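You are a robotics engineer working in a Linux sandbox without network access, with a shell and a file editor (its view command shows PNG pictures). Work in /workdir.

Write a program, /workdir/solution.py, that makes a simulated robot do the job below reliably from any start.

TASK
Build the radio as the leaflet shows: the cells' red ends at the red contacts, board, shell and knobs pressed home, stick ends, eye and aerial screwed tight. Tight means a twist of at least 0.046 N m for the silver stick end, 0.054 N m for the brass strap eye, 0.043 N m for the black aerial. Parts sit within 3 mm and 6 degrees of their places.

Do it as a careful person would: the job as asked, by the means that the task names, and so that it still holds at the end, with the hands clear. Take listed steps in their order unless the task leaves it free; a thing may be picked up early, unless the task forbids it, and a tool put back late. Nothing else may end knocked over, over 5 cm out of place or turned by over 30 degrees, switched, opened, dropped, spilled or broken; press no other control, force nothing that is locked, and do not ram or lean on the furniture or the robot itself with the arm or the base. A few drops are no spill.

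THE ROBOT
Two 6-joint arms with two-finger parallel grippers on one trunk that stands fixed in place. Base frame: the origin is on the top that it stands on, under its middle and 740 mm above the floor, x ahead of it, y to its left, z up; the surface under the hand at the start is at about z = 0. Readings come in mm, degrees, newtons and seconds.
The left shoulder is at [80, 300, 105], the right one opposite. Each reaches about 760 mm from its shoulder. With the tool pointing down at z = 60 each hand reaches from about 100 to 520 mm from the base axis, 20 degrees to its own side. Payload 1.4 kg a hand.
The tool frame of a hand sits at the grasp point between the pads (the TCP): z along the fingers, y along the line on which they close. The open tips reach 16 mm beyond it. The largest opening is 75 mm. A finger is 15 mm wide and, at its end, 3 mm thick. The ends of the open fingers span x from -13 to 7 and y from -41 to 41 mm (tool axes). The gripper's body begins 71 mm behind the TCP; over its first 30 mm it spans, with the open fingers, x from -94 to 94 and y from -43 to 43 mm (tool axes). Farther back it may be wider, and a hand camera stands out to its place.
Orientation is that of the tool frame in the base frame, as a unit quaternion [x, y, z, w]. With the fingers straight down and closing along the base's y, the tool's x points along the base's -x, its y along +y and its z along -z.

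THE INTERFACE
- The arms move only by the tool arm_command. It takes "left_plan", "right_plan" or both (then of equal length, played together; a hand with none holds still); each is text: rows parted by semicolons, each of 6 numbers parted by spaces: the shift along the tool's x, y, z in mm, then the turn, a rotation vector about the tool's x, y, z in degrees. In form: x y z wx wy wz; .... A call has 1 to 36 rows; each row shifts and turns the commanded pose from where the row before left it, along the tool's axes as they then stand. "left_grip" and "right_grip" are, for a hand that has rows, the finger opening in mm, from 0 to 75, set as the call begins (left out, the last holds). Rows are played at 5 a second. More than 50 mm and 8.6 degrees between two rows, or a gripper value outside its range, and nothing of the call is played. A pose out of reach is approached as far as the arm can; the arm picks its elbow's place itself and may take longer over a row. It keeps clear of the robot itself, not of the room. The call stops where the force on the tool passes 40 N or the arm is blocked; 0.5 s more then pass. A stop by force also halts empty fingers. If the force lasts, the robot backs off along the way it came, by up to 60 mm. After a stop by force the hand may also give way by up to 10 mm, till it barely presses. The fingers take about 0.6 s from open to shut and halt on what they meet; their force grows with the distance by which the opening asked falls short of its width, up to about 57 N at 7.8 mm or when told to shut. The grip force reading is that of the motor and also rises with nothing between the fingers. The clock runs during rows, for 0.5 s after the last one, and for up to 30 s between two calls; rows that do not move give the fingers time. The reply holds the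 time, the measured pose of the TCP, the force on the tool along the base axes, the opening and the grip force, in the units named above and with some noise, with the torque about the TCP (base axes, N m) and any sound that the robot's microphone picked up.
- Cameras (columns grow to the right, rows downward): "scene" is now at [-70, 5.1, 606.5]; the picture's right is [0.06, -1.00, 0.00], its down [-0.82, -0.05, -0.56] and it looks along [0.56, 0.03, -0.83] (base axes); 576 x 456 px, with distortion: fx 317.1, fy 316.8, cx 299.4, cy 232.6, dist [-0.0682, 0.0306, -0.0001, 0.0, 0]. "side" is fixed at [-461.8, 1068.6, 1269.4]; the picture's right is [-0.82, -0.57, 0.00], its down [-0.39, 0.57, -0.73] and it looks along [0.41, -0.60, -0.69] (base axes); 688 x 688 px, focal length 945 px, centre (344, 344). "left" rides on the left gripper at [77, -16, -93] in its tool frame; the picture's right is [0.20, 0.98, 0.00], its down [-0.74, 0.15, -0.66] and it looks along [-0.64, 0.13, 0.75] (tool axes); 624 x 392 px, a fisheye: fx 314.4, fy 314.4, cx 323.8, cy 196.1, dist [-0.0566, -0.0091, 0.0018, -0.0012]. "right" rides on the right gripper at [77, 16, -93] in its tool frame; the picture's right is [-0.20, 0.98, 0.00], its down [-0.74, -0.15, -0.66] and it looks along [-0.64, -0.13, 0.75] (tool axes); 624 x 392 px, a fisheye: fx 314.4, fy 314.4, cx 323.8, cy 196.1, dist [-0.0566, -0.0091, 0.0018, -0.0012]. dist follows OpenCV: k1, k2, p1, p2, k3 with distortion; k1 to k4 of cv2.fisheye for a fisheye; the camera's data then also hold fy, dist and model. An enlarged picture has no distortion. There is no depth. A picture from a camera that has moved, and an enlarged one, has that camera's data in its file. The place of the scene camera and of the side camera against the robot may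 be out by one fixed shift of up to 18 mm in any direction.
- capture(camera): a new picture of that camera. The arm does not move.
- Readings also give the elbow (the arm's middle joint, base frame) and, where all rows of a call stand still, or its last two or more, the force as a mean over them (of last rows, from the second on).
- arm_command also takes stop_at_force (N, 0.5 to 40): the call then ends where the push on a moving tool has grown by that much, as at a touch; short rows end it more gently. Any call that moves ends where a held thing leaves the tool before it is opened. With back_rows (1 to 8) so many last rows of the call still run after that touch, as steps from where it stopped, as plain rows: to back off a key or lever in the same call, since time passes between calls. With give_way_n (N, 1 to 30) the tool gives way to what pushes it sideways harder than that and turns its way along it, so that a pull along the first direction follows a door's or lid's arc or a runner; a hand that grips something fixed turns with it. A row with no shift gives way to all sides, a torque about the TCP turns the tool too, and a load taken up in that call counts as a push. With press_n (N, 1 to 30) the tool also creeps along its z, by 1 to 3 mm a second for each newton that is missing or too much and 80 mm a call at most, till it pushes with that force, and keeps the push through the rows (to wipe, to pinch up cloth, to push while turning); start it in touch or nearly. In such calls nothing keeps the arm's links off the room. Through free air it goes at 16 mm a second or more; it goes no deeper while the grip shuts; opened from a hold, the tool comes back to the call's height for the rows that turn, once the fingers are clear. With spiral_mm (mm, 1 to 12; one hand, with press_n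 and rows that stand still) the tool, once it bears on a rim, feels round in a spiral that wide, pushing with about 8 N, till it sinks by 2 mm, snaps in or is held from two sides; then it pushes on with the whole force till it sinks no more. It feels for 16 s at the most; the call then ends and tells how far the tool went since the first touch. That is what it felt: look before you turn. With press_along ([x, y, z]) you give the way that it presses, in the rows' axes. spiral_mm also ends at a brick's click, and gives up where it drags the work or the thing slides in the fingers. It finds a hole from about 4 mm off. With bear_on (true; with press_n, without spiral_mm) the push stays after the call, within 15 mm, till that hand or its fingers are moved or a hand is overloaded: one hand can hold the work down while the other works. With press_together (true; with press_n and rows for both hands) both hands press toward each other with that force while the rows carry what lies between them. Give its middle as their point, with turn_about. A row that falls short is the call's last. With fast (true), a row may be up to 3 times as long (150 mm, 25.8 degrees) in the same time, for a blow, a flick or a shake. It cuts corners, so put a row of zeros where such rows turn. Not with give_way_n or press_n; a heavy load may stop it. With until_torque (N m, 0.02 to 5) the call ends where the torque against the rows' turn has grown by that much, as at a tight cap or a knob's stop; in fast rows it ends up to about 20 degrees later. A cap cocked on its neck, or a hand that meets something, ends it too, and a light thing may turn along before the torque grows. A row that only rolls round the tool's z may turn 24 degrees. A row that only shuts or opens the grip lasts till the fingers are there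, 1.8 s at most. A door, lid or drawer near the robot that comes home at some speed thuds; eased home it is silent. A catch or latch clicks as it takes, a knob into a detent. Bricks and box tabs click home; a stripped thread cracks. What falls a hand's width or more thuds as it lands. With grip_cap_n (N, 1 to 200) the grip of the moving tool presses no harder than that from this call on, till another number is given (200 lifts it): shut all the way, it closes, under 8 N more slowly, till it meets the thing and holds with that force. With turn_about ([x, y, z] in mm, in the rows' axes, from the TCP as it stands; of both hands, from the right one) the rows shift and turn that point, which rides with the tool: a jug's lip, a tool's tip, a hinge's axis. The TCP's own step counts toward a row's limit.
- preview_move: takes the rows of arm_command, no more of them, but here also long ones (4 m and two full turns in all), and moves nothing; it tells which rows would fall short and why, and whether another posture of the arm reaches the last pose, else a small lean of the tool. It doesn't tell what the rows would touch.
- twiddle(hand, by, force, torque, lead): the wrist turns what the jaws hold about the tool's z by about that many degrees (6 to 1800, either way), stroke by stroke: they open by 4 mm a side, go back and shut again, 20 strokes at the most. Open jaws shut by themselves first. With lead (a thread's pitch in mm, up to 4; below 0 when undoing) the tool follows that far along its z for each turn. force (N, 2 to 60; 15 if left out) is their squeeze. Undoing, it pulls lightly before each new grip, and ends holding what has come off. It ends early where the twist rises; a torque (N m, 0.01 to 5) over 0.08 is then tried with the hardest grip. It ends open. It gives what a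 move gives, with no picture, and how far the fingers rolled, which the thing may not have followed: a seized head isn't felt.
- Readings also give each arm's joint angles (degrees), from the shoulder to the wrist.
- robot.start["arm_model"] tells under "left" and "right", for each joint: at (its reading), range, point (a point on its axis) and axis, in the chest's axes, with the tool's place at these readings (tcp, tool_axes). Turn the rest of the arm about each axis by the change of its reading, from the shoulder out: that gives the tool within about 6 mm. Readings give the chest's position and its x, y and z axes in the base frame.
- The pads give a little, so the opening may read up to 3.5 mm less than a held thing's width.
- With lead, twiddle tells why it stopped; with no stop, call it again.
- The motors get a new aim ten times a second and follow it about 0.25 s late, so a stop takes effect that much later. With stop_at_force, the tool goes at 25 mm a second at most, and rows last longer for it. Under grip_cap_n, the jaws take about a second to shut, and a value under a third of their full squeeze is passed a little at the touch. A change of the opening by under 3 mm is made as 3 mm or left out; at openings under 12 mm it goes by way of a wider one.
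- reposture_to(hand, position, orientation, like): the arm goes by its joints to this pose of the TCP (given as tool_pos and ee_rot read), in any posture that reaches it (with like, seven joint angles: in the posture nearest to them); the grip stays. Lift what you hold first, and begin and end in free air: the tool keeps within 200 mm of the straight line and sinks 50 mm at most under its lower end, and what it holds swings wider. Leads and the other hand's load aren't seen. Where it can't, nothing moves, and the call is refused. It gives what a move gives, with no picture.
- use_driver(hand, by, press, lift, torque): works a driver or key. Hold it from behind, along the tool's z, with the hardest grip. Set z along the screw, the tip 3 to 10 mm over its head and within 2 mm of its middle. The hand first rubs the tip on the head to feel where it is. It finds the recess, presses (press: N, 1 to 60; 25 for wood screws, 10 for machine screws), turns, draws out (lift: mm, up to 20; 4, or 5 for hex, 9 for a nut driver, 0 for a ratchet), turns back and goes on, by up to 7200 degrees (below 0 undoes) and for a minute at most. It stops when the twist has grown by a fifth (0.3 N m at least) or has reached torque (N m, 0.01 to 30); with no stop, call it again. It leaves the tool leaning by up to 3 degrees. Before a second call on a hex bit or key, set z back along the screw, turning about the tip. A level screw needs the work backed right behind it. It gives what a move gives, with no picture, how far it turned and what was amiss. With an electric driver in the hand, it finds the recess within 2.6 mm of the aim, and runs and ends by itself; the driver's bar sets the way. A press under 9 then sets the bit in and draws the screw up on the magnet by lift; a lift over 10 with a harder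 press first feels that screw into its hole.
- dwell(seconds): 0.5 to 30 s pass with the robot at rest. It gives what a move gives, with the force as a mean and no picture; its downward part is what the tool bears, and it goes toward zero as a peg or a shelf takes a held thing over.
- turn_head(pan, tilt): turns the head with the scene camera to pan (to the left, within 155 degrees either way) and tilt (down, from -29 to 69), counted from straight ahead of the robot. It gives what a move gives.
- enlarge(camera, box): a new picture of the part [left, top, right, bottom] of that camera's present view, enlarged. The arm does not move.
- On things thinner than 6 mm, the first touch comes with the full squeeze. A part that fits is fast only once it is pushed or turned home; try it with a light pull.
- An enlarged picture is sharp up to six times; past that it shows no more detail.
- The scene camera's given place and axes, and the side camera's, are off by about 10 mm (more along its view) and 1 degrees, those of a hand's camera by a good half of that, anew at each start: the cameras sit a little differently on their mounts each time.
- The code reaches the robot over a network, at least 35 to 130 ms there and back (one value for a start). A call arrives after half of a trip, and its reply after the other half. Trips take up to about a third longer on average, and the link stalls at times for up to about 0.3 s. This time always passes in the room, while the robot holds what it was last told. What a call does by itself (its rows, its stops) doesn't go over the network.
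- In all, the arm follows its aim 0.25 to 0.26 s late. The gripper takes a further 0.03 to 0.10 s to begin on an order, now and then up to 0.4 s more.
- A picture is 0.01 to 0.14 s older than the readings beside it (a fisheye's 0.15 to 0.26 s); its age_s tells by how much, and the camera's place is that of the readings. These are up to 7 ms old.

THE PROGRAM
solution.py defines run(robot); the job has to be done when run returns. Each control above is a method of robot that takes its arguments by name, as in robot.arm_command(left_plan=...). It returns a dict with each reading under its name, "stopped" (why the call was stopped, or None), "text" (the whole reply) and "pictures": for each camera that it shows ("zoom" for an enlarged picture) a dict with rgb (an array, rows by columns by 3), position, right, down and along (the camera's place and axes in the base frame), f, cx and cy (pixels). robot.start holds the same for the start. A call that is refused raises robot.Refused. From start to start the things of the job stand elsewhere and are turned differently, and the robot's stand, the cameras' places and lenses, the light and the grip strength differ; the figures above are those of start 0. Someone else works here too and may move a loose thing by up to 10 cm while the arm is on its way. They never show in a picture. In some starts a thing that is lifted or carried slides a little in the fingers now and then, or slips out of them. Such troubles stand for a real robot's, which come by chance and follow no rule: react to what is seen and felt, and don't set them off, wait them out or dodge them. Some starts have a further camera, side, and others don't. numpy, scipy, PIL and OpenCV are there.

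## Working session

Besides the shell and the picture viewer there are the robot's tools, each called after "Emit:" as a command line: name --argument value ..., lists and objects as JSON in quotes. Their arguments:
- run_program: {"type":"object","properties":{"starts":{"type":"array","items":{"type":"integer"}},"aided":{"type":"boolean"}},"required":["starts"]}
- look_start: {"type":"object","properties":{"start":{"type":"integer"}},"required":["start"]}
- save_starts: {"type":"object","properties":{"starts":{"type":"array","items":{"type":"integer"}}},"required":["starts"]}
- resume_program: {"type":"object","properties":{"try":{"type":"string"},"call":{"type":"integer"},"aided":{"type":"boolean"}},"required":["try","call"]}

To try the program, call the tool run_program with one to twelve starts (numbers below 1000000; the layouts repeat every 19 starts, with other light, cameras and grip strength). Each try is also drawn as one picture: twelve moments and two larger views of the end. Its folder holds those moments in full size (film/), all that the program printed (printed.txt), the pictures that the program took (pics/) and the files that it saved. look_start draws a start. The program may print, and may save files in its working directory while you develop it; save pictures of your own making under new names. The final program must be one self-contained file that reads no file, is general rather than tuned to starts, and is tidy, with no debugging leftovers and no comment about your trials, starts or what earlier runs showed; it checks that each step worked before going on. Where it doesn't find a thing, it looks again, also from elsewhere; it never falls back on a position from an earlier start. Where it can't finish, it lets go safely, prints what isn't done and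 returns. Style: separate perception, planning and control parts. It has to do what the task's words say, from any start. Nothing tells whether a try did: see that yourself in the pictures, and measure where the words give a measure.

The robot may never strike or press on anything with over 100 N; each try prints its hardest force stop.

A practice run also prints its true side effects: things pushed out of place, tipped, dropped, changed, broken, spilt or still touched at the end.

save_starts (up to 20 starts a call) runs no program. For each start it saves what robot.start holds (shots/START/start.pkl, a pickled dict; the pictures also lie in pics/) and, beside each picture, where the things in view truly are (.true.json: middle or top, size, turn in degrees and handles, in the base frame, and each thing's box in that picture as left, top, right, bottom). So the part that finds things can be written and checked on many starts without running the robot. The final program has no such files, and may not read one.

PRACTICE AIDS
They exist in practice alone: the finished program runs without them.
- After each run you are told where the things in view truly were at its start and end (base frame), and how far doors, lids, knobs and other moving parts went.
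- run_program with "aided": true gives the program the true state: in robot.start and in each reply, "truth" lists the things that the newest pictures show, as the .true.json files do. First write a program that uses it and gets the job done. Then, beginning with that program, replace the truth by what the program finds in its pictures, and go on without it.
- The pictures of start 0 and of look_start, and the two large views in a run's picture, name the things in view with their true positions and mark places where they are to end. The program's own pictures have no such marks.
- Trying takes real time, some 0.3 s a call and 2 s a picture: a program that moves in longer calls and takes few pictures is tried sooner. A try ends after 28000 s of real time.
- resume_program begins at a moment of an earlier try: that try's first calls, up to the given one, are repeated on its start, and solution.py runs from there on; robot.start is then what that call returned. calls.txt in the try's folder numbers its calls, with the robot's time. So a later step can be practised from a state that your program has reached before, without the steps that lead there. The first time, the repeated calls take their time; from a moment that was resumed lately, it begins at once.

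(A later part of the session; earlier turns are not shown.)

Emit:
run_program --starts '[1000,1001,1002,1003,1004,1005,1006,1007,1008,1009,1010,1011]'

```text
start 1000: the program ran to its end; ended at 1761 s after 933 calls; force stops 0; side effects: none; picture: runs/030_start1000/film.png
truly, at the start (base frame, mm): yellow cell middle [200.0, -60.0, 17.0], turned -90.0 degrees; yellow cell middle [250.0, -60.0, 17.0], turned -90.0 degrees; black display middle [235.0, -325.0, 22.0], turned -64.0 degrees; purple radio module middle [156.0, -42.0, 30.0], turned -81.0 degrees; red gimbal middle [446.0, -19.0, 32.0], turned -179.0 degrees; orange switch middle [485.0, -149.0, 10.0], turned 109.0 degrees; blue gimbal middle [415.0, -289.0, 32.0], turned 111.0 degrees; orange switch middle [340.0, -170.0, 32.0], turned 65.0 degrees; green main board middle [260.0, -160.0, 15.0], turned -90.0 degrees; white front shell middle [267.0, 447.0, 21.0], turned -109.0 degrees; silver stick end middle [330.0, -220.0, 18.0], turned -90.0 degrees; black knob middle [132.0, 270.0, 8.0], turned -93.0 degrees; silver stick end middle [310.0, -265.0, 14.0], turned -22.0 degrees; black knob middle [229.0, 307.0, 16.0], turned -62.0 degrees; brass strap eye middle [298.0, 250.0, 16.0], turned -156.0 degrees; black aerial middle [405.0, -60.0, 48.0], turned -90.0 degrees
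truly, at the end (base frame, mm): yellow cell middle [205.0, 49.0, 22.0], turned -90.0 degrees; yellow cell middle [205.0, 133.0, 22.0], turned -90.0 degrees; black display middle [233.0, 90.0, 26.0], turned -90.0 degrees; purple radio module middle [321.0, 91.0, 34.0], turned -89.0 degrees; red gimbal middle [270.0, 145.0, 36.0], turned -89.0 degrees; orange switch middle [322.0, 18.0, 36.0], turned 90.0 degrees; blue gimbal middle [270.0, 37.0, 36.0], turned -179.0 degrees; orange switch middle [322.0, 164.0, 36.0], turned 90.0 degrees; green main board middle [280.0, 91.0, 24.0], turned -90.0 degrees; white front shell middle [266.0, 91.0, 33.0], turned -90.0 degrees; silver stick end middle [270.0, 145.0, 60.0], turned 18.0 degrees; black knob middle [321.0, 47.0, 54.0], turned -134.0 degrees; silver stick end middle [270.0, 37.0, 60.0], turned -33.0 degrees; black knob middle [321.0, 135.0, 54.0], turned -137.0 degrees; brass strap eye middle [255.0, 91.0, 58.0], turned -89.0 degrees; black aerial middle [321.0, 91.0, 87.0], turned -130.0 degrees
The radio is built.

start 1001: the program ran to its end; ended at 2115 s after 1069 calls; force stops 0; side effects: none; picture: runs/030_start1001/film.png
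truly, at the start (base frame, mm): yellow cell middle [206.0, -16.0, 17.0], turned 24.0 degrees; yellow cell middle [323.0, -87.0, 17.0], turned -170.0 degrees; black display middle [225.0, -115.0, 22.0], turned 172.0 degrees; purple radio module middle [215.0, -217.0, 30.0], turned 52.0 degrees; red gimbal middle [483.0, 160.0, 32.0], turned -161.0 degrees; orange switch middle [296.0, -276.0, 32.0], turned -104.0 degrees; blue gimbal middle [452.0, -193.0, 32.0], turned -36.0 degrees; orange switch middle [422.0, -327.0, 8.0], turned -104.0 degrees; green main board middle [283.0, -130.0, 15.0], turned -93.0 degrees; white front shell middle [314.0, 473.0, 21.0], turned 61.0 degrees; silver stick end middle [352.0, -169.0, 14.0], turned 147.0 degrees; black knob middle [244.0, 332.0, 16.0], turned -173.0 degrees; silver stick end middle [348.0, -254.0, 14.0], turned -126.0 degrees; black knob middle [305.0, 275.0, 16.0], turned -90.0 degrees; brass strap eye middle [362.0, 321.0, 16.0], turned 108.0 degrees; black aerial middle [455.0, -10.0, 48.0], turned -90.0 degrees
truly, at the end (base frame, mm): yellow cell middle [255.0, 182.0, 22.0], turned -91.0 degrees; yellow cell middle [254.0, 98.0, 22.0], turned -90.0 degrees; black display middle [282.0, 141.0, 26.0], turned -90.0 degrees; purple radio module middle [370.0, 140.0, 34.0], turned 91.0 degrees; red gimbal middle [319.0, 194.0, 36.0], turned -179.0 degrees; orange switch middle [372.0, 213.0, 36.0], turned 91.0 degrees; blue gimbal middle [319.0, 86.0, 36.0], turned 1.0 degrees; orange switch middle [371.0, 67.0, 36.0], turned -90.0 degrees; green main board middle [329.0, 140.0, 24.0], turned -90.0 degrees; white front shell middle [315.0, 140.0, 33.0], turned -90.0 degrees; silver stick end middle [319.0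, 194.0, 60.0], turned 100.0 degrees; black knob middle [370.0, 184.0, 54.0], turned 111.0 degrees; silver stick end middle [319.0, 86.0, 60.0], turned 151.0 degrees; black knob middle [370.0, 96.0, 54.0], turned -91.0 degrees; brass strap eye middle [304.0, 140.0, 58.0], turned -38.0 degrees; black aerial middle [370.0, 140.0, 87.0], turned -72.0 degrees
The radio is built.

start 1002: the program ran to its end; ended at 127 s after 67 calls; force stops 0; side effects: none; picture: runs/030_start1002/film.png
truly, at the start (base frame, mm): yellow cell middle [161.0, 16.0, 9.0], turned 38.0 degrees; yellow cell middle [300.0, -10.0, 17.0], turned -90.0 degrees; black display middle [238.0, -92.0, 22.0], turned 91.0 degrees; purple radio module middle [193.0, -209.0, 27.0], turned -122.0 degrees; red gimbal middle [435.0, 122.0, 32.0], turned 176.0 degrees; orange switch middle [550.0, -137.0, 8.0], turned 42.0 degrees; blue gimbal middle [324.0, -223.0, 32.0], turned 111.0 degrees; orange switch middle [227.0, -261.0, 32.0], turned -34.0 degrees; green main board middle [286.0, -125.0, 15.0], turned -64.0 degrees; white front shell middle [388.0, 415.0, 21.0], turned -34.0 degrees; silver stick end middle [415.0, -180.0, 14.0], turned -170.0 degrees; black knob middle [216.0, 299.0, 16.0], turned 155.0 degrees; silver stick end middle [440.0, -277.0, 14.0], turned -53.0 degrees; black knob middle [305.0, 275.0, 16.0], turned -90.0 degrees; brass strap eye middle [429.0, 225.0, 16.0], turned 167.0 degrees; black aerial middle [455.0, -10.0, 48.0], turned -90.0 degrees
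truly, at the end (base frame, mm): yellow cell middle [161.0, 16.0, 9.0], turned 38.0 degrees; yellow cell middle [300.0, -10.0, 17.0], turned -90.0 degrees; black display middle [238.0, -92.0, 22.0], turned 91.0 degrees; purple radio module middle [193.0, -209.0, 27.0], turned -122.0 degrees; red gimbal middle [435.0, 122.0, 32.0], turned 176.0 degrees; orange switch middle [550.0, -137.0, 8.0], turned 42.0 degrees; blue gimbal middle [324.0, -223.0, 32.0], turned 111.0 degrees; orange switch middle [227.0, -261.0, 32.0], turned -34.0 degrees; green main board middle [286.0, -125.0, 15.0], turned -64.0 degrees; white front shell middle [388.0, 415.0, 21.0], turned -34.0 degrees; silver stick end middle [415.0, -180.0, 14.0], turned -170.0 degrees; black knob middle [216.0, 299.0, 16.0], turned 155.0 degrees; black knob middle [305.0, 275.0, 16.0], turned -90.0 degrees; brass strap eye middle [429.0, 225.0, 16.0], turned 167.0 degrees; black aerial middle [455.0, -10.0, 48.0], turned -90.0 degrees; grey back shell middle [315.0, 140.0, 32.0], turned -90.0 degrees
Giving up: there is no clear way.
Not built in: main board, cell, cell, radio module, display, red gimbal, blue gimbal, switch, switch, front shell, strap eye, knob, knob, stick end, stick end, aerial.

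start 1003: the program ran to its end; ended at 1658 s after 823 calls; force stops 0; side effects: none; picture: runs/030_start1003/film.png
truly, at the start (base frame, mm): yellow cell middle [200.0, 40.0, 17.0], turned -90.0 degrees; yellow cell middle [250.0, 40.0, 17.0], turned -90.0 degrees; black display middle [336.0, -98.0, 22.0], turned 20.0 degrees; purple radio module middle [142.0, -217.0, 27.0], turned -51.0 degrees; red gimbal middle [413.0, 152.0, 32.0], turned -137.0 degrees; orange switch middle [319.0, -54.0, 32.0], turned -152.0 degrees; blue gimbal middle [444.0, -89.0, 32.0], turned 43.0 degrees; orange switch middle [164.0, 34.0, 32.0], turned 48.0 degrees; green main board middle [266.0, -41.0, 15.0], turned 69.0 degrees; white front shell middle [304.0, 541.0, 21.0], turned -72.0 degrees; silver stick end middle [383.0, -151.0, 14.0], turned -109.0 degrees; black knob middle [200.0, 325.0, 16.0], turned -90.0 degrees; silver stick end middle [290.0, -212.0, 14.0], turned 155.0 degrees; black knob middle [219.0, 361.0, 16.0], turned -171.0 degrees; brass strap eye middle [292.0, 373.0, 16.0], turned -59.0 degrees; black aerial middle [405.0, 40.0, 48.0], turned -90.0 degrees
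truly, at the end (base frame, mm): yellow cell middle [205.0, 148.0, 22.0], turned -90.0 degrees; yellow cell middle [205.0, 232.0, 22.0], turned -90.0 degrees; black display middle [233.0, 191.0, 26.0], turned -90.0 degrees; purple radio module middle [321.0, 191.0, 34.0], turned 91.0 degrees; red gimbal middle [270.0, 245.0, 36.0], turned 1.0 degrees; orange switch middle [322.0, 118.0, 36.0], turned -90.0 degrees; blue gimbal middle [270.0, 137.0, 36.0], turned -89.0 degrees; orange switch middle [322.0, 264.0, 36.0], turned -90.0 degrees; green main board middle [280.0, 191.0, 24.0], turned -90.0 degrees; white front shell middle [266.0, 191.0, 33.0], turned -90.0 degrees; silver stick end middle [270.0, 137.0, 60.0], turned 157.0 degrees; black knob middle [321.0, 147.0, 54.0], turned -90.0 degrees; silver stick end middle [270.0, 245.0, 60.0], turned -153.0 degrees; black knob middle [321.0, 235.0, 54.0], turned 68.0 degrees; brass strap eye middle [255.0, 191.0, 58.0], turned -21.0 degrees; black aerial middle [321.0, 191.0, 87.0], turned -118.0 degrees
The radio is built.

start 1004: the program ran to its end; ended at 1752 s after 952 calls; force stops 0; side effects: none; picture: runs/030_start1004/film.png
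truly, at the start (base frame, mm): yellow cell middle [250.0, -10.0, 17.0], turned -90.0 degrees; yellow cell middle [300.0, -10.0, 17.0], turned -90.0 degrees; black display middle [208.0, -151.0, 22.0], turned 158.0 degrees; purple radio module middle [477.0, -128.0, 30.0], turned 133.0 degrees; red gimbal middle [504.0, 10.0, 32.0], turned 158.0 degrees; orange switch middle [260.0, -185.0, 32.0], turned -14.0 degrees; blue gimbal middle [246.0, -294.0, 29.0], turned 159.0 degrees; orange switch middle [419.0, -181.0, 32.0], turned 95.0 degrees; green main board middle [319.0, -92.0, 15.0], turned 99.0 degrees; white front shell middle [278.0, 473.0, 21.0], turned 9.0 degrees; silver stick end middle [364.0, -136.0, 14.0], turned -139.0 degrees; black knob middle [196.0, 242.0, 8.0], turned -50.0 degrees; silver stick end middle [351.0, -254.0, 14.0], turned -158.0 degrees; black knob middle [298.0, 313.0, 16.0], turned 82.0 degrees; brass strap eye middle [387.0, 289.0, 16.0], turned -118.0 degrees; black aerial middle [455.0, -10.0, 48.0], turned -90.0 degrees
truly, at the end (base frame, mm): yellow cell middle [256.0, 183.0, 22.0], turned -90.0 degrees; yellow cell middle [256.0, 99.0, 22.0], turned -90.0 degrees; black display middle [283.0, 141.0, 26.0], turned -90.0 degrees; purple radio module middle [371.0, 141.0, 34.0], turned -89.0 degrees; red gimbal middle [320.0, 195.0, 36.0], turned -179.0 degrees; orange switch middle [372.0, 68.0, 36.0], turned 89.0 degrees; blue gimbal middle [320.0, 87.0, 36.0], turned 1.0 degrees; orange switch middle [373.0, 214.0, 36.0], turned -89.0 degrees; green main board middle [330.0, 141.0, 24.0], turned -90.0 degrees; white front shell middle [316.0, 141.0, 33.0], turned -90.0 degrees; silver stick end middle [320.0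, 195.0, 60.0], turned 98.0 degrees; black knob middle [371.0, 97.0, 54.0], turned -4.0 degrees; silver stick end middle [320.0, 87.0, 60.0], turned -101.0 degrees; black knob middle [371.0, 185.0, 54.0], turned 21.0 degrees; brass strap eye middle [305.0, 141.0, 58.0], turned 122.0 degrees; black aerial middle [371.0, 141.0, 87.0], turned 99.0 degrees
The radio is built.

start 1005: the program ran to its end; ended at 1732 s after 958 calls; force stops 0; side effects: none; picture: runs/030_start1005/film.png
truly, at the start (base frame, mm): yellow cell middle [226.0, 0.0, 17.0], turned -166.0 degrees; yellow cell middle [300.0, -10.0, 17.0], turned -90.0 degrees; black display middle [215.0, -261.0, 22.0], turned 100.0 degrees; purple radio module middle [444.0, -138.0, 30.0], turned 91.0 degrees; red gimbal middle [475.0, 114.0, 32.0], turned 86.0 degrees; orange switch middle [391.0, -252.0, 32.0], turned -4.0 degrees; blue gimbal middle [463.0, -202.0, 32.0], turned -28.0 degrees; orange switch middle [213.0, -145.0, 32.0], turned -99.0 degrees; green main board middle [310.0, -110.0, 15.0], turned -90.0 degrees; white front shell middle [298.0, 432.0, 21.0], turned -125.0 degrees; silver stick end middle [352.0, -140.0, 14.0], turned -164.0 degrees; black knob middle [245.0, 265.0, 16.0], turned 19.0 degrees; silver stick end middle [406.0, -294.0, 10.0], turned -102.0 degrees; black knob middle [288.0, 270.0, 16.0], turned 58.0 degrees; brass strap eye middle [360.0, 275.0, 21.0], turned -90.0 degrees; black aerial middle [455.0, -10.0, 48.0], turned -90.0 degrees
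truly, at the end (base frame, mm): yellow cell middle [255.0, 100.0, 22.0], turned -90.0 degrees; yellow cell middle [256.0, 184.0, 22.0], turned -91.0 degrees; black display middle [283.0, 140.0, 26.0], turned -91.0 degrees; purple radio module middle [370.0, 140.0, 34.0], turned 90.0 degrees; red gimbal middle [320.0, 194.0, 36.0], turned 0.0 degrees; orange switch middle [370.0, 66.0, 36.0], turned 89.0 degrees; blue gimbal middle [318.0, 86.0, 36.0], turned 90.0 degrees; orange switch middle [373.0, 212.0, 36.0], turned 89.0 degrees; green main board middle [329.0, 140.0, 24.0], turned -91.0 degrees; white front shell middle [315.0, 140.0, 33.0], turned -92.0 degrees; silver stick end middle [320.0, 194.0, 60.0], turned -78.0 degrees; black knob middle [369.0, 95.0, 54.0], turned -13.0 degrees; silver stick end middle [318.0, 86.0, 60.0], turned -107.0 degrees; black knob middle [371.0, 183.0, 54.0], turned -64.0 degrees; brass strap eye middle [304.0, 140.0, 58.0], turned -175.0 degrees; black aerial middle [370.0, 140.0, 87.0], turned 179.0 degrees
The radio is built.

start 1006: the program ran to its end; ended at 2246 s after 1201 calls; force stops 0; side effects: none; picture: runs/030_start1006/film.png
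truly, at the start (base frame, mm): yellow cell middle [169.0, -43.0, 17.0], turned -33.0 degrees; yellow cell middle [250.0, -60.0, 17.0], turned -90.0 degrees; black display middle [212.0, -259.0, 22.0], turned 23.0 degrees; purple radio module middle [351.0, -309.0, 30.0], turned -22.0 degrees; red gimbal middle [391.0, 39.0, 32.0], turned 150.0 degrees; orange switch middle [158.0, -111.0, 32.0], turned -106.0 degrees; blue gimbal middle [425.0, -182.0, 32.0], turned -172.0 degrees; orange switch middle [126.0, -289.0, 10.0], turned 105.0 degrees; green main board middle [260.0, -160.0, 15.0], turned -90.0 degrees; white front shell middle [301.0, 364.0, 21.0], turned 145.0 degrees; silver stick end middle [367.0, -187.0, 14.0], turned 150.0 degrees; black knob middle [136.0, 184.0, 8.0], turned -86.0 degrees; silver stick end middle [326.0, -229.0, 14.0], turned -113.0 degrees; black knob middle [254.0, 211.0, 16.0], turned 79.0 degrees; brass strap eye middle [371.0, 183.0, 16.0], turned -15.0 degrees; black aerial middle [405.0, -60.0, 48.0], turned -90.0 degrees
truly, at the end (base frame, mm): yellow cell middle [206.0, 133.0, 22.0], turned -90.0 degrees; yellow cell middle [205.0, 48.0, 22.0], turned -90.0 degrees; black display middle [233.0, 91.0, 26.0], turned -90.0 degrees; purple radio module middle [321.0, 91.0, 34.0], turned 91.0 degrees; red gimbal middle [270.0, 145.0, 36.0], turned 91.0 degrees; orange switch middle [322.0, 164.0, 36.0], turned -90.0 degrees; blue gimbal middle [270.0, 37.0, 36.0], turned 91.0 degrees; orange switch middle [321.0, 17.0, 36.0], turned 90.0 degrees; green main board middle [280.0, 91.0, 24.0], turned -90.0 degrees; white front shell middle [266.0, 91.0, 33.0], turned -90.0 degrees; silver stick end middle [270.0, 145.0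, 60.0], turned 136.0 degrees; black knob middle [321.0, 47.0, 54.0], turned -56.0 degrees; silver stick end middle [270.0, 37.0, 60.0], turned -28.0 degrees; black knob middle [321.0, 135.0, 54.0], turned -71.0 degrees; brass strap eye middle [255.0, 91.0, 58.0], turned -147.0 degrees; black aerial middle [321.0, 91.0, 87.0], turned -54.0 degrees
The radio is built.

start 1007: the program ran to its end; ended at 1869 s after 981 calls; force stops 0; side effects: none; picture: runs/030_start1007/film.png
truly, at the start (base frame, mm): yellow cell middle [173.0, -56.0, 17.0], turned 21.0 degrees; yellow cell middle [249.0, -104.0, 17.0], turned 87.0 degrees; black display middle [157.0, -147.0, 22.0], turned -92.0 degrees; purple radio module middle [260.0, -326.0, 30.0], turned -84.0 degrees; red gimbal middle [453.0, 170.0, 32.0], turned 61.0 degrees; orange switch middle [159.0, -356.0, 8.0], turned -31.0 degrees; blue gimbal middle [418.0, -317.0, 32.0], turned 173.0 degrees; orange switch middle [221.0, -184.0, 32.0], turned -15.0 degrees; green main board middle [271.0, -179.0, 15.0], turned 95.0 degrees; white front shell middle [306.0, 365.0, 21.0], turned 139.0 degrees; silver stick end middle [353.0, -224.0, 14.0], turned -101.0 degrees; black knob middle [159.0, 158.0, 16.0], turned 176.0 degrees; silver stick end middle [370.0, -308.0, 14.0], turned -109.0 degrees; black knob middle [255.0, 225.0, 16.0], turned -90.0 degrees; brass strap eye middle [310.0, 225.0, 21.0], turned -90.0 degrees; black aerial middle [405.0, -60.0, 48.0], turned -90.0 degrees
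truly, at the end (base frame, mm): yellow cell middle [205.0, 132.0, 22.0], turned -90.0 degrees; yellow cell middle [205.0, 49.0, 22.0], turned -90.0 degrees; black display middle [232.0, 91.0, 26.0], turned -90.0 degrees; purple radio module middle [321.0, 91.0, 34.0], turned 91.0 degrees; red gimbal middle [270.0, 145.0, 36.0], turned -179.0 degrees; orange switch middle [322.0, 18.0, 36.0], turned 90.0 degrees; blue gimbal middle [270.0, 37.0, 36.0], turned -179.0 degrees; orange switch middle [322.0, 164.0, 36.0], turned 90.0 degrees; green main board middle [280.0, 91.0, 24.0], turned -90.0 degrees; white front shell middle [266.0, 91.0, 33.0], turned -90.0 degrees; silver stick end middle [270.0, 37.0, 60.0], turned -83.0 degrees; black knob middle [321.0, 47.0, 54.0], turned 56.0 degrees; silver stick end middle [270.0, 145.0, 60.0], turned 36.0 degrees; black knob middle [321.0, 135.0, 54.0], turned 150.0 degrees; brass strap eye middle [255.0, 91.0, 58.0], turned -130.0 degrees; black aerial middle [321.0, 91.0, 87.0], turned -50.0 degrees
The radio is built.

start 1008: the program ran to its end; ended at 2004 s after 1105 calls; force stops 0; side effects: none; picture: runs/030_start1008/film.png
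truly, at the start (base frame, mm): yellow cell middle [155.0, 31.0, 9.0], turned -68.0 degrees; yellow cell middle [300.0, -10.0, 17.0], turned -90.0 degrees; black display middle [207.0, -37.0, 22.0], turned 18.0 degrees; purple radio module middle [231.0, -278.0, 30.0], turned -60.0 degrees; red gimbal middle [466.0, 267.0, 32.0], turned -162.0 degrees; orange switch middle [347.0, -175.0, 32.0], turned -117.0 degrees; blue gimbal middle [378.0, -274.0, 32.0], turned 140.0 degrees; orange switch middle [359.0, -113.0, 32.0], turned 34.0 degrees; green main board middle [310.0, -110.0, 15.0], turned -90.0 degrees; white front shell middle [255.0, 448.0, 21.0], turned 45.0 degrees; silver stick end middle [405.0, -140.0, 14.0], turned -119.0 degrees; black knob middle [212.0, 252.0, 16.0], turned 89.0 degrees; silver stick end middle [336.0, -212.0, 14.0], turned 119.0 degrees; black knob middle [280.0, 282.0, 16.0], turned 175.0 degrees; brass strap eye middle [379.0, 261.0, 16.0], turned 180.0 degrees; black aerial middle [455.0, -10.0, 48.0], turned -90.0 degrees
truly, at the end (base frame, mm): yellow cell middle [255.0, 98.0, 22.0], turned -90.0 degrees; yellow cell middle [255.0, 182.0, 22.0], turned -90.0 degrees; black display middle [283.0, 141.0, 26.0], turned -90.0 degrees; purple radio module middle [371.0, 141.0, 34.0], turned 91.0 degrees; red gimbal middle [320.0, 195.0, 36.0], turned -179.0 degrees; orange switch middle [371.0, 214.0, 36.0], turned 90.0 degrees; blue gimbal middle [320.0, 87.0, 36.0], turned -89.0 degrees; orange switch middle [371.0, 68.0, 36.0], turned 90.0 degrees; green main board middle [330.0, 141.0, 24.0], turned -90.0 degrees; white front shell middle [316.0, 141.0, 33.0], turned -90.0 degrees; silver stick end middle [320.0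, 87.0, 60.0], turned 109.0 degrees; black knob middle [371.0, 97.0, 54.0], turned 119.0 degrees; silver stick end middle [320.0, 195.0, 60.0], turned -111.0 degrees; black knob middle [371.0, 185.0, 54.0], turned 41.0 degrees; brass strap eye middle [305.0, 141.0, 58.0], turned -73.0 degrees; black aerial middle [371.0, 141.0, 87.0], turned 20.0 degrees
The radio is built.

start 1009: the program ran to its end; ended at 990 s after 574 calls; force stops 0; side effects: none; picture: runs/030_start1009/film.png
truly, at the start (base frame, mm): yellow cell middle [200.0, -10.0, 17.0], turned -90.0 degrees; yellow cell middle [250.0, -10.0, 17.0], turned -90.0 degrees; black display middle [297.0, -273.0, 22.0], turned -179.0 degrees; purple radio module middle [186.0, -227.0, 30.0], turned -24.0 degrees; red gimbal middle [408.0, 238.0, 32.0], turned -140.0 degrees; orange switch middle [167.0, -32.0, 32.0], turned -150.0 degrees; blue gimbal middle [391.0, -183.0, 32.0], turned -140.0 degrees; orange switch middle [354.0, -101.0, 32.0], turned 112.0 degrees; green main board middle [252.0, -123.0, 15.0], turned -32.0 degrees; white front shell middle [232.0, 501.0, 21.0], turned -50.0 degrees; silver stick end middle [334.0, -194.0, 14.0], turned -68.0 degrees; black knob middle [216.0, 257.0, 16.0], turned -136.0 degrees; silver stick end middle [385.0, -253.0, 14.0], turned -172.0 degrees; black knob middle [248.0, 316.0, 16.0], turned 71.0 degrees; brass strap eye middle [377.0, 316.0, 16.0], turned -93.0 degrees; black aerial middle [405.0, -10.0, 48.0], turned -90.0 degrees
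truly, at the end (base frame, mm): yellow cell middle [204.0, 97.0, 22.0], turned -90.0 degrees; yellow cell middle [205.0, 182.0, 22.0], turned -90.0 degrees; black display middle [232.0, 140.0, 26.0], turned -90.0 degrees; purple radio module middle [320.0, 139.0, 34.0], turned 90.0 degrees; red gimbal middle [269.0, 194.0, 36.0], turned 179.0 degrees; orange switch middle [321.0, 213.0, 36.0], turned 90.0 degrees; blue gimbal middle [269.0, 86.0, 36.0], turned 180.0 degrees; orange switch middle [321.0, 67.0, 36.0], turned 90.0 degrees; green main board middle [279.0, 140.0, 24.0], turned -90.0 degrees; white front shell middle [288.0, 143.0, 51.0], turned -90.0 degrees; silver stick end middle [333.0, -195.0, 14.0], turned -119.0 degrees; black knob middle [216.0, 257.0, 16.0], turned -136.0 degrees; silver stick end middle [384.0, -252.0, 14.0], turned 126.0 degrees; black knob middle [248.0, 316.0, 16.0], turned 71.0 degrees; brass strap eye middle [376.0, 312.0, 16.0], turned -92.0 degrees; black aerial middle [405.0, -10.0, 48.0], turned -90.0 degrees
Giving up: no hand can get the front shell to its seat.
Not built in: front shell, strap eye, knob, knob, stick end, stick end, aerial.

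start 1010: the program ran to its end; ended at 1852 s after 1025 calls; force stops 0; side effects: none; picture: runs/030_start1010/film.png
truly, at the start (base frame, mm): yellow cell middle [200.0, 40.0, 17.0], turned -90.0 degrees; yellow cell middle [250.0, 40.0, 17.0], turned -90.0 degrees; black display middle [172.0, -44.0, 22.0], turned 47.0 degrees; purple radio module middle [167.0, -166.0, 30.0], turned -36.0 degrees; red gimbal middle [391.0, 91.0, 32.0], turned 101.0 degrees; orange switch middle [297.0, -34.0, 32.0], turned -150.0 degrees; blue gimbal middle [394.0, -186.0, 32.0], turned 54.0 degrees; orange switch middle [170.0, -262.0, 10.0], turned -9.0 degrees; green main board middle [250.0, -32.0, 15.0], turned -108.0 degrees; white front shell middle [336.0, 537.0, 21.0], turned -89.0 degrees; silver stick end middle [390.0, -99.0, 14.0], turned 70.0 degrees; black knob middle [159.0, 329.0, 16.0], turned -117.0 degrees; silver stick end middle [305.0, -244.0, 6.0], turned -50.0 degrees; black knob middle [255.0, 325.0, 16.0], turned -90.0 degrees; brass strap eye middle [377.0, 337.0, 16.0], turned -10.0 degrees; black aerial middle [405.0, 40.0, 48.0], turned -90.0 degrees
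truly, at the end (base frame, mm): yellow cell middle [205.0, 233.0, 22.0], turned -90.0 degrees; yellow cell middle [205.0, 149.0, 22.0], turned -90.0 degrees; black display middle [233.0, 191.0, 26.0], turned -90.0 degrees; purple radio module middle [321.0, 191.0, 34.0], turned -89.0 degrees; red gimbal middle [270.0, 245.0, 36.0], turned 180.0 degrees; orange switch middle [322.0, 263.0, 36.0], turned -90.0 degrees; blue gimbal middle [269.0, 137.0, 36.0], turned 180.0 degrees; orange switch middle [322.0, 118.0, 36.0], turned 90.0 degrees; green main board middle [280.0, 191.0, 24.0], turned -90.0 degrees; white front shell middle [266.0, 191.0, 33.0], turned -90.0 degrees; silver stick end middle [270.0, 245.0, 60.0], turned 152.0 degrees; black knob middle [320.0, 147.0, 54.0], turned -147.0 degrees; silver stick end middle [269.0, 137.0, 60.0], turned -147.0 degrees; black knob middle [321.0, 235.0, 54.0], turned 152.0 degrees; brass strap eye middle [255.0, 191.0, 58.0], turned -161.0 degrees; black aerial middle [321.0, 191.0, 87.0], turned -146.0 degrees
The radio is built.

start 1011: the program ran to its end; ended at 2025 s after 1231 calls; force stops 0; side effects: none; picture: runs/030_start1011/film.png
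truly, at the start (base frame, mm): yellow cell middle [154.0, -24.0, 9.0], turned -108.0 degrees; yellow cell middle [300.0, -110.0, 17.0], turned -90.0 degrees; black display middle [484.0, -222.0, 22.0], turned -62.0 degrees; purple radio module middle [307.0, -375.0, 30.0], turned -103.0 degrees; red gimbal middle [483.0, 0.0, 32.0], turned 103.0 degrees; orange switch middle [444.0, -377.0, 32.0], turned -159.0 degrees; blue gimbal middle [223.0, -358.0, 32.0], turned 156.0 degrees; orange switch middle [474.0, -311.0, 32.0], turned -30.0 degrees; green main board middle [310.0, -210.0, 15.0], turned -90.0 degrees; white front shell middle [322.0, 383.0, 21.0], turned 45.0 degrees; silver stick end middle [397.0, -245.0, 14.0], turned -160.0 degrees; black knob middle [250.0, 175.0, 16.0], turned -90.0 degrees; silver stick end middle [413.0, -323.0, 14.0], turned -104.0 degrees; black knob middle [302.0, 193.0, 16.0], turned 83.0 degrees; brass strap eye middle [436.0, 219.0, 16.0], turned -29.0 degrees; black aerial middle [455.0, -110.0, 48.0], turned -90.0 degrees
truly, at the end (base frame, mm): yellow cell middle [318.0, 149.0, 27.0], turned -137.0 degrees; yellow cell middle [256.0, 92.0, 27.0], turned -138.0 degrees; black display middle [305.0, 100.0, 31.0], turned -138.0 degrees; purple radio module middle [365.0, 35.0, 39.0], turned 42.0 degrees; red gimbal middle [370.0, 109.0, 41.0], turned 133.0 degrees; orange switch middle [420.0, 84.0, 41.0], turned -138.0 degrees; blue gimbal middle [290.0, 37.0, 41.0], turned 133.0 degrees; orange switch middle [312.0, -15.0, 41.0], turned 43.0 degrees; green main board middle [337.0, 65.0, 29.0], turned -138.0 degrees; white front shell middle [327.0, 76.0, 38.0], turned -138.0 degrees; silver stick end middle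 [290.0, 37.0, 65.0], turned -68.0 degrees; black knob middle [332.0, 6.0, 59.0], turned -138.0 degrees; silver stick end middle [370.0, 109.0, 65.0], turned 92.0 degrees; black knob middle [397.0, 65.0, 59.0], turned -54.0 degrees; brass strap eye middle [320.0, 84.0, 63.0], turned 127.0 degrees; black aerial middle [365.0, 35.0, 92.0], turned 122.0 degrees
The radio is built.
```

```bash
cd /workdir
ls runs/030_start1002 runs/030_start1002/pics | head -50; wc -l runs/030_start1002/calls.txt; cut -c1-220 runs/030_start1002/calls.txt | head -70
```

```text
runs/030_start1002:
calls.txt
film
film.png
pics
printed.txt
solution.py

runs/030_start1002/pics:
000_left.json
000_left.png
000_right.json
000_right.png
000_scene.json
000_scene.png
000_side.json
000_side.png
005_zoom.json
005_zoom.png
006_zoom.json
006_zoom.png
007_zoom.json
007_zoom.png
008_zoom.json
008_zoom.png
009_zoom.json
009_zoom.png
010_zoom.json
010_zoom.png
011_zoom.json
011_zoom.png
012_zoom.json
012_zoom.png
013_zoom.json
013_zoom.png
014_zoom.json
014_zoom.png
015_zoom.json
015_zoom.png
016_zoom.json
016_zoom.png
017_zoom.json
017_zoom.png
018_zoom.json
018_zoom.png
019_zoom.json
019_zoom.png
020_zoom.json
020_zoom.png
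021_zoom.json
67 runs/030_start1002/calls.txt
1 5.4 s arm_command
2 10.8 s arm_command
3 10.9 s enlarge
4 13.9 s enlarge
5 14.4 s enlarge
6 14.5 s enlarge
7 14.6 s enlarge
8 14.7 s enlarge
9 14.7 s enlarge
10 14.8 s enlarge
11 14.9 s enlarge
12 15.0 s enlarge
13 15.1 s enlarge
14 15.1 s enlarge
15 15.2 s enlarge
16 15.3 s enlarge
17 15.4 s enlarge
18 15.4 s enlarge
19 15.5 s enlarge
20 16.9 s enlarge
21 17.5 s enlarge
22 23.4 s arm_command
23 24.6 s arm_command
24 25.4 s arm_command
25 25.4 s enlarge
26 26.6 s arm_command
27 27.5 s arm_command
28 27.6 s enlarge
29 30.5 s arm_command
30 30.6 s enlarge
31 36.7 s arm_command
32 36.8 s enlarge
33 40.4 s arm_command
34 40.4 s enlarge
35 45.4 s arm_command
36 45.5 s enlarge
37 49.2 s arm_command
38 49.3 s enlarge
39 52.5 s arm_command
40 52.6 s enlarge
41 58.6 s arm_command
42 58.7 s enlarge
43 65.9 s arm_command
44 70.5 s arm_command
45 71.7 s arm_command
46 72.4 s arm_command
47 72.5 s enlarge
48 73.8 s arm_command
49 74.6 s arm_command
50 74.7 s enlarge
51 78.4 s arm_command
52 78.4 s enlarge
53 82.5 s arm_command
54 82.6 s enlarge
55 90.1 s arm_command
56 90.2 s enlarge
57 100.9 s arm_command
58 102.1 s arm_command
59 102.2 s enlarge
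60 107.1 s arm_command
61 107.1 s enlarge
62 113.5 s arm_command
63 113.5 s enlarge
64 120.0 s arm_command
65 120.0 s enlarge
66 126.9 s arm_command
67 127.0 s enlarge
```

View /workdir/runs/030_start1002/film.png

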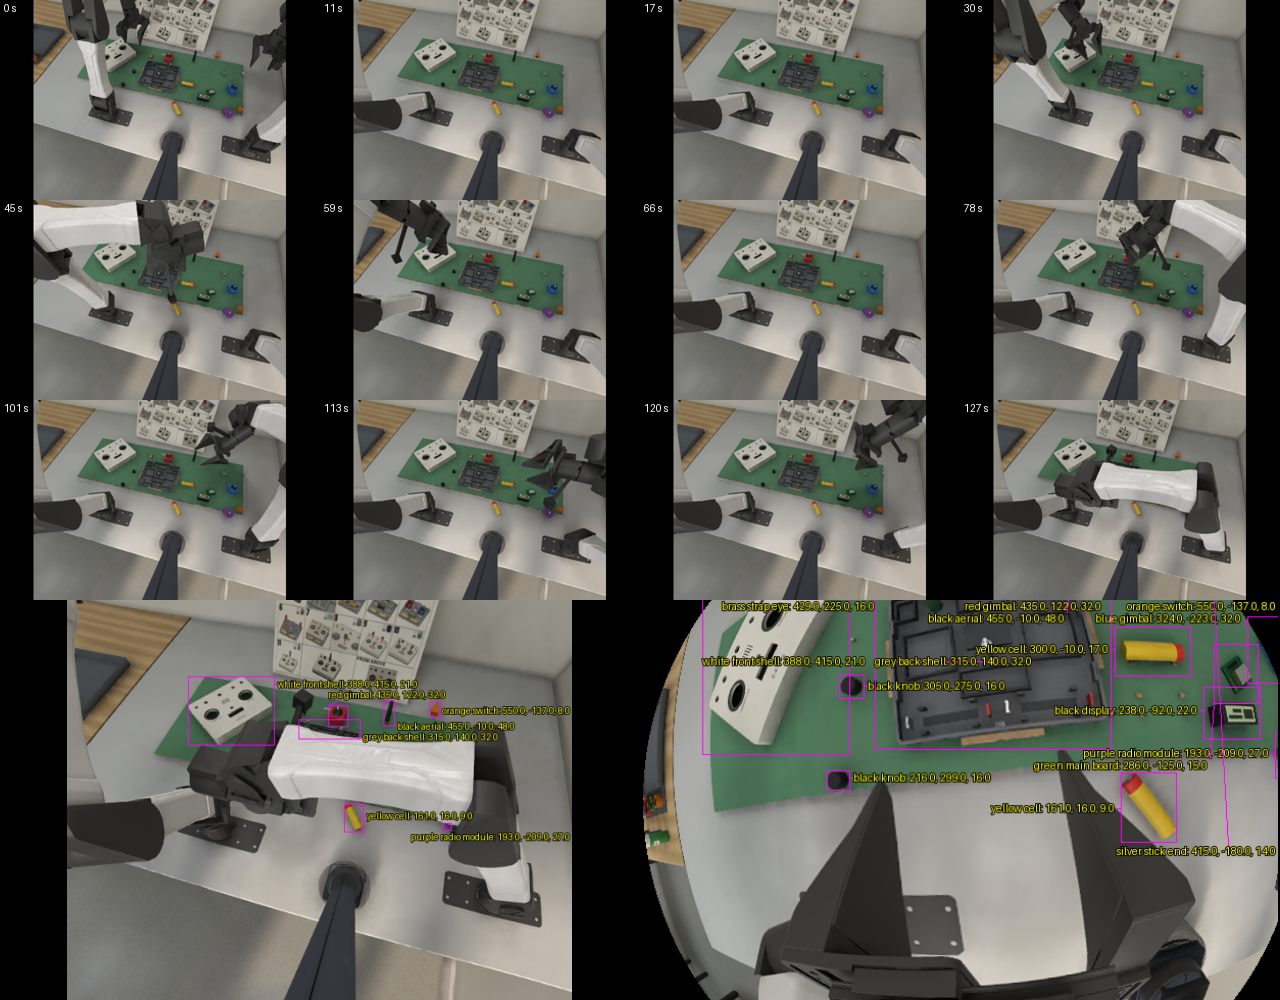

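```bash
cd /workdir; grep -n "no clear way" src/*.py; grep -n "^def \|^class \|    def " src/k_plan.py src/n_skills.py | cut -c1-130; sed -n '/^def plan_path/,/^def /p' src/k_plan.py
```

```text
src/n_skills.py:86:            raise Setback('there is no clear way')
src/k_plan.py:17:def hand_points(arm, narrowest, widest):
src/k_plan.py:33:def crowding(heights, tools, points, levels):
src/k_plan.py:45:def distance_to_line(points, a, b):
src/k_plan.py:50:def room_to_itself(arm, q, opening):
src/k_plan.py:63:def strain(arm, q, opening=20):
src/k_plan.py:74:def links_touch(arm, q, heights, level=4):
src/k_plan.py:96:class Grasp:
src/k_plan.py:104:class Leg:
src/k_plan.py:114:def pinching(tips, across, along):
src/k_plan.py:120:def grasps_of(kind):
src/k_plan.py:138:def under_pad(points, T):
src/k_plan.py:145:def makeshift_grasps(kind, axis, sign):
src/k_plan.py:169:def twins(kind, T):
src/k_plan.py:180:def leaned(tools, grasps, kind):
src/k_plan.py:191:def leaning_step(kind, grasp, way):
src/k_plan.py:196:class Access:
src/k_plan.py:202:    def __init__(self, arms, kind, places, heights, purpose, prices=(), grasps=None):
src/k_plan.py:222:    def _costs(kind, arm, tools, grasps, heights, purpose, prices):
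src/k_plan.py:248:def free_spots(kind, bench, heights, count=26):
src/k_plan.py:268:def resting_places(kind, turns, bench, heights):
src/k_plan.py:278:def stopovers(kind, T, seating, bench, heights, prices):
src/k_plan.py:295:def makeshift_takes(part, bench, heights, prices):
src/k_plan.py:306:def plan_leg(part, seat, bench, prices, aside=False):
src/k_plan.py:310:    def cheapest(grasps, source, goal, onward, last=False):
src/k_plan.py:331:def obstacle_to(part, bench, prices):
src/k_plan.py:342:def plan_put(kind, T, arm, grasp, seat, bench, prices):
src/k_plan.py:358:def plan_push(postures, point, heights):
src/k_plan.py:372:def has_entered(kind, height, catches):
src/k_plan.py:382:def next_aim(kind, catches, ray):
src/k_plan.py:408:def between(a, b, pitch=3.0):
src/k_plan.py:413:def straight(A, B, pitch=8.0):
src/k_plan.py:420:def rising(arm, T, height):
src/k_plan.py:436:def plan_route(arm, start, goal, heights, opening, load=None):
src/k_plan.py:448:    def cost_of(up, across, down):
src/k_plan.py:460:    def ways():
src/k_plan.py:481:def circling(arm, T, axis, heights, opening):
src/k_plan.py:498:def screwing_stroke(arm, kind, T, heights):
src/k_plan.py:508:def viewing_postures(arm, mount, point, distances, heights, count=300):
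src/n_skills.py:17:class Load:
src/n_skills.py:27:    def grasp(self):
src/n_skills.py:33:    def has_shifted(self):
src/n_skills.py:38:class Builder:
src/n_skills.py:39:    def __init__(self, robot):
src/n_skills.py:46:    def shunning(self, arm, tool):
src/n_skills.py:56:    def park(self, hand):
src/n_skills.py:68:    def park_both(self):
src/n_skills.py:72:    def call_out(self, arm):
src/n_skills.py:79:    def route(self, hand, goal, opening):
src/n_skills.py:89:    def travel(self, hand, goal, opening=None):
src/n_skills.py:94:    def overviews(self, radio):
src/n_skills.py:99:    def find_back_shell(self):
src/n_skills.py:112:    def find_bench(self):
src/n_skills.py:130:    def calibrate(self, arm, views=7):
src/n_skills.py:157:    def sight_fingers(self, hand):
src/n_skills.py:172:    def survey(self):
src/n_skills.py:184:    def verify(self, parts):
src/n_skills.py:191:    def peer_at(self, point):
src/n_skills.py:201:    def hunt(self):
src/n_skills.py:213:    def choose(self, kind, seat):
src/n_skills.py:227:    def look_at(self, hand, part, least=SEEN):
src/n_skills.py:244:    def line_up(self, part, seat, aside=False):
src/n_skills.py:267:    def make_way(self, part, is_obstacle):
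src/n_skills.py:281:    def close_on(self, part, hand, grasp, goal):
src/n_skills.py:295:    def take(self, part, leg):
src/n_skills.py:311:    def feel_load(self):
src/n_skills.py:318:    def look_at_load(self, radius=0.0, tolerances=(0.4, 0.4, 2)):
src/n_skills.py:329:    def let_go(self, gap=RELEASE_GAP):
src/n_skills.py:334:    def back_off(self, hand):
src/n_skills.py:344:    def set_down(self, seat, put=None):
src/n_skills.py:368:    def sight_radio(self, picture, point, without=None):
src/n_skills.py:388:    def sight_load(self, seat):
src/n_skills.py:396:    def carry_over(self, seat, put=None):
src/n_skills.py:411:    def aim(self, seat, offset):
src/n_skills.py:434:    def enter(self, mouth, forces):
src/n_skills.py:450:    def insert(self, seat, put):
src/n_skills.py:477:    def press_home(self, hand):
src/n_skills.py:485:    def push_down(self, part):
src/n_skills.py:503:    def start_thread(self):
src/n_skills.py:514:    def stroke_for(self, arm, part, axis):
src/n_skills.py:519:    def tighten(self, hand, part, stroke):
src/n_skills.py:539:    def fasten(self, seat):
src/n_skills.py:556:    def finish(self, part):
src/n_skills.py:572:    def sight_seated(self, view, part):
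src/n_skills.py:581:    def check(self, part, hand=None, tolerance=2.6):
src/n_skills.py:583:        def views():
src/n_skills.py:598:    def recover(self, seat):
src/n_skills.py:617:    def stand_clear(self):
```

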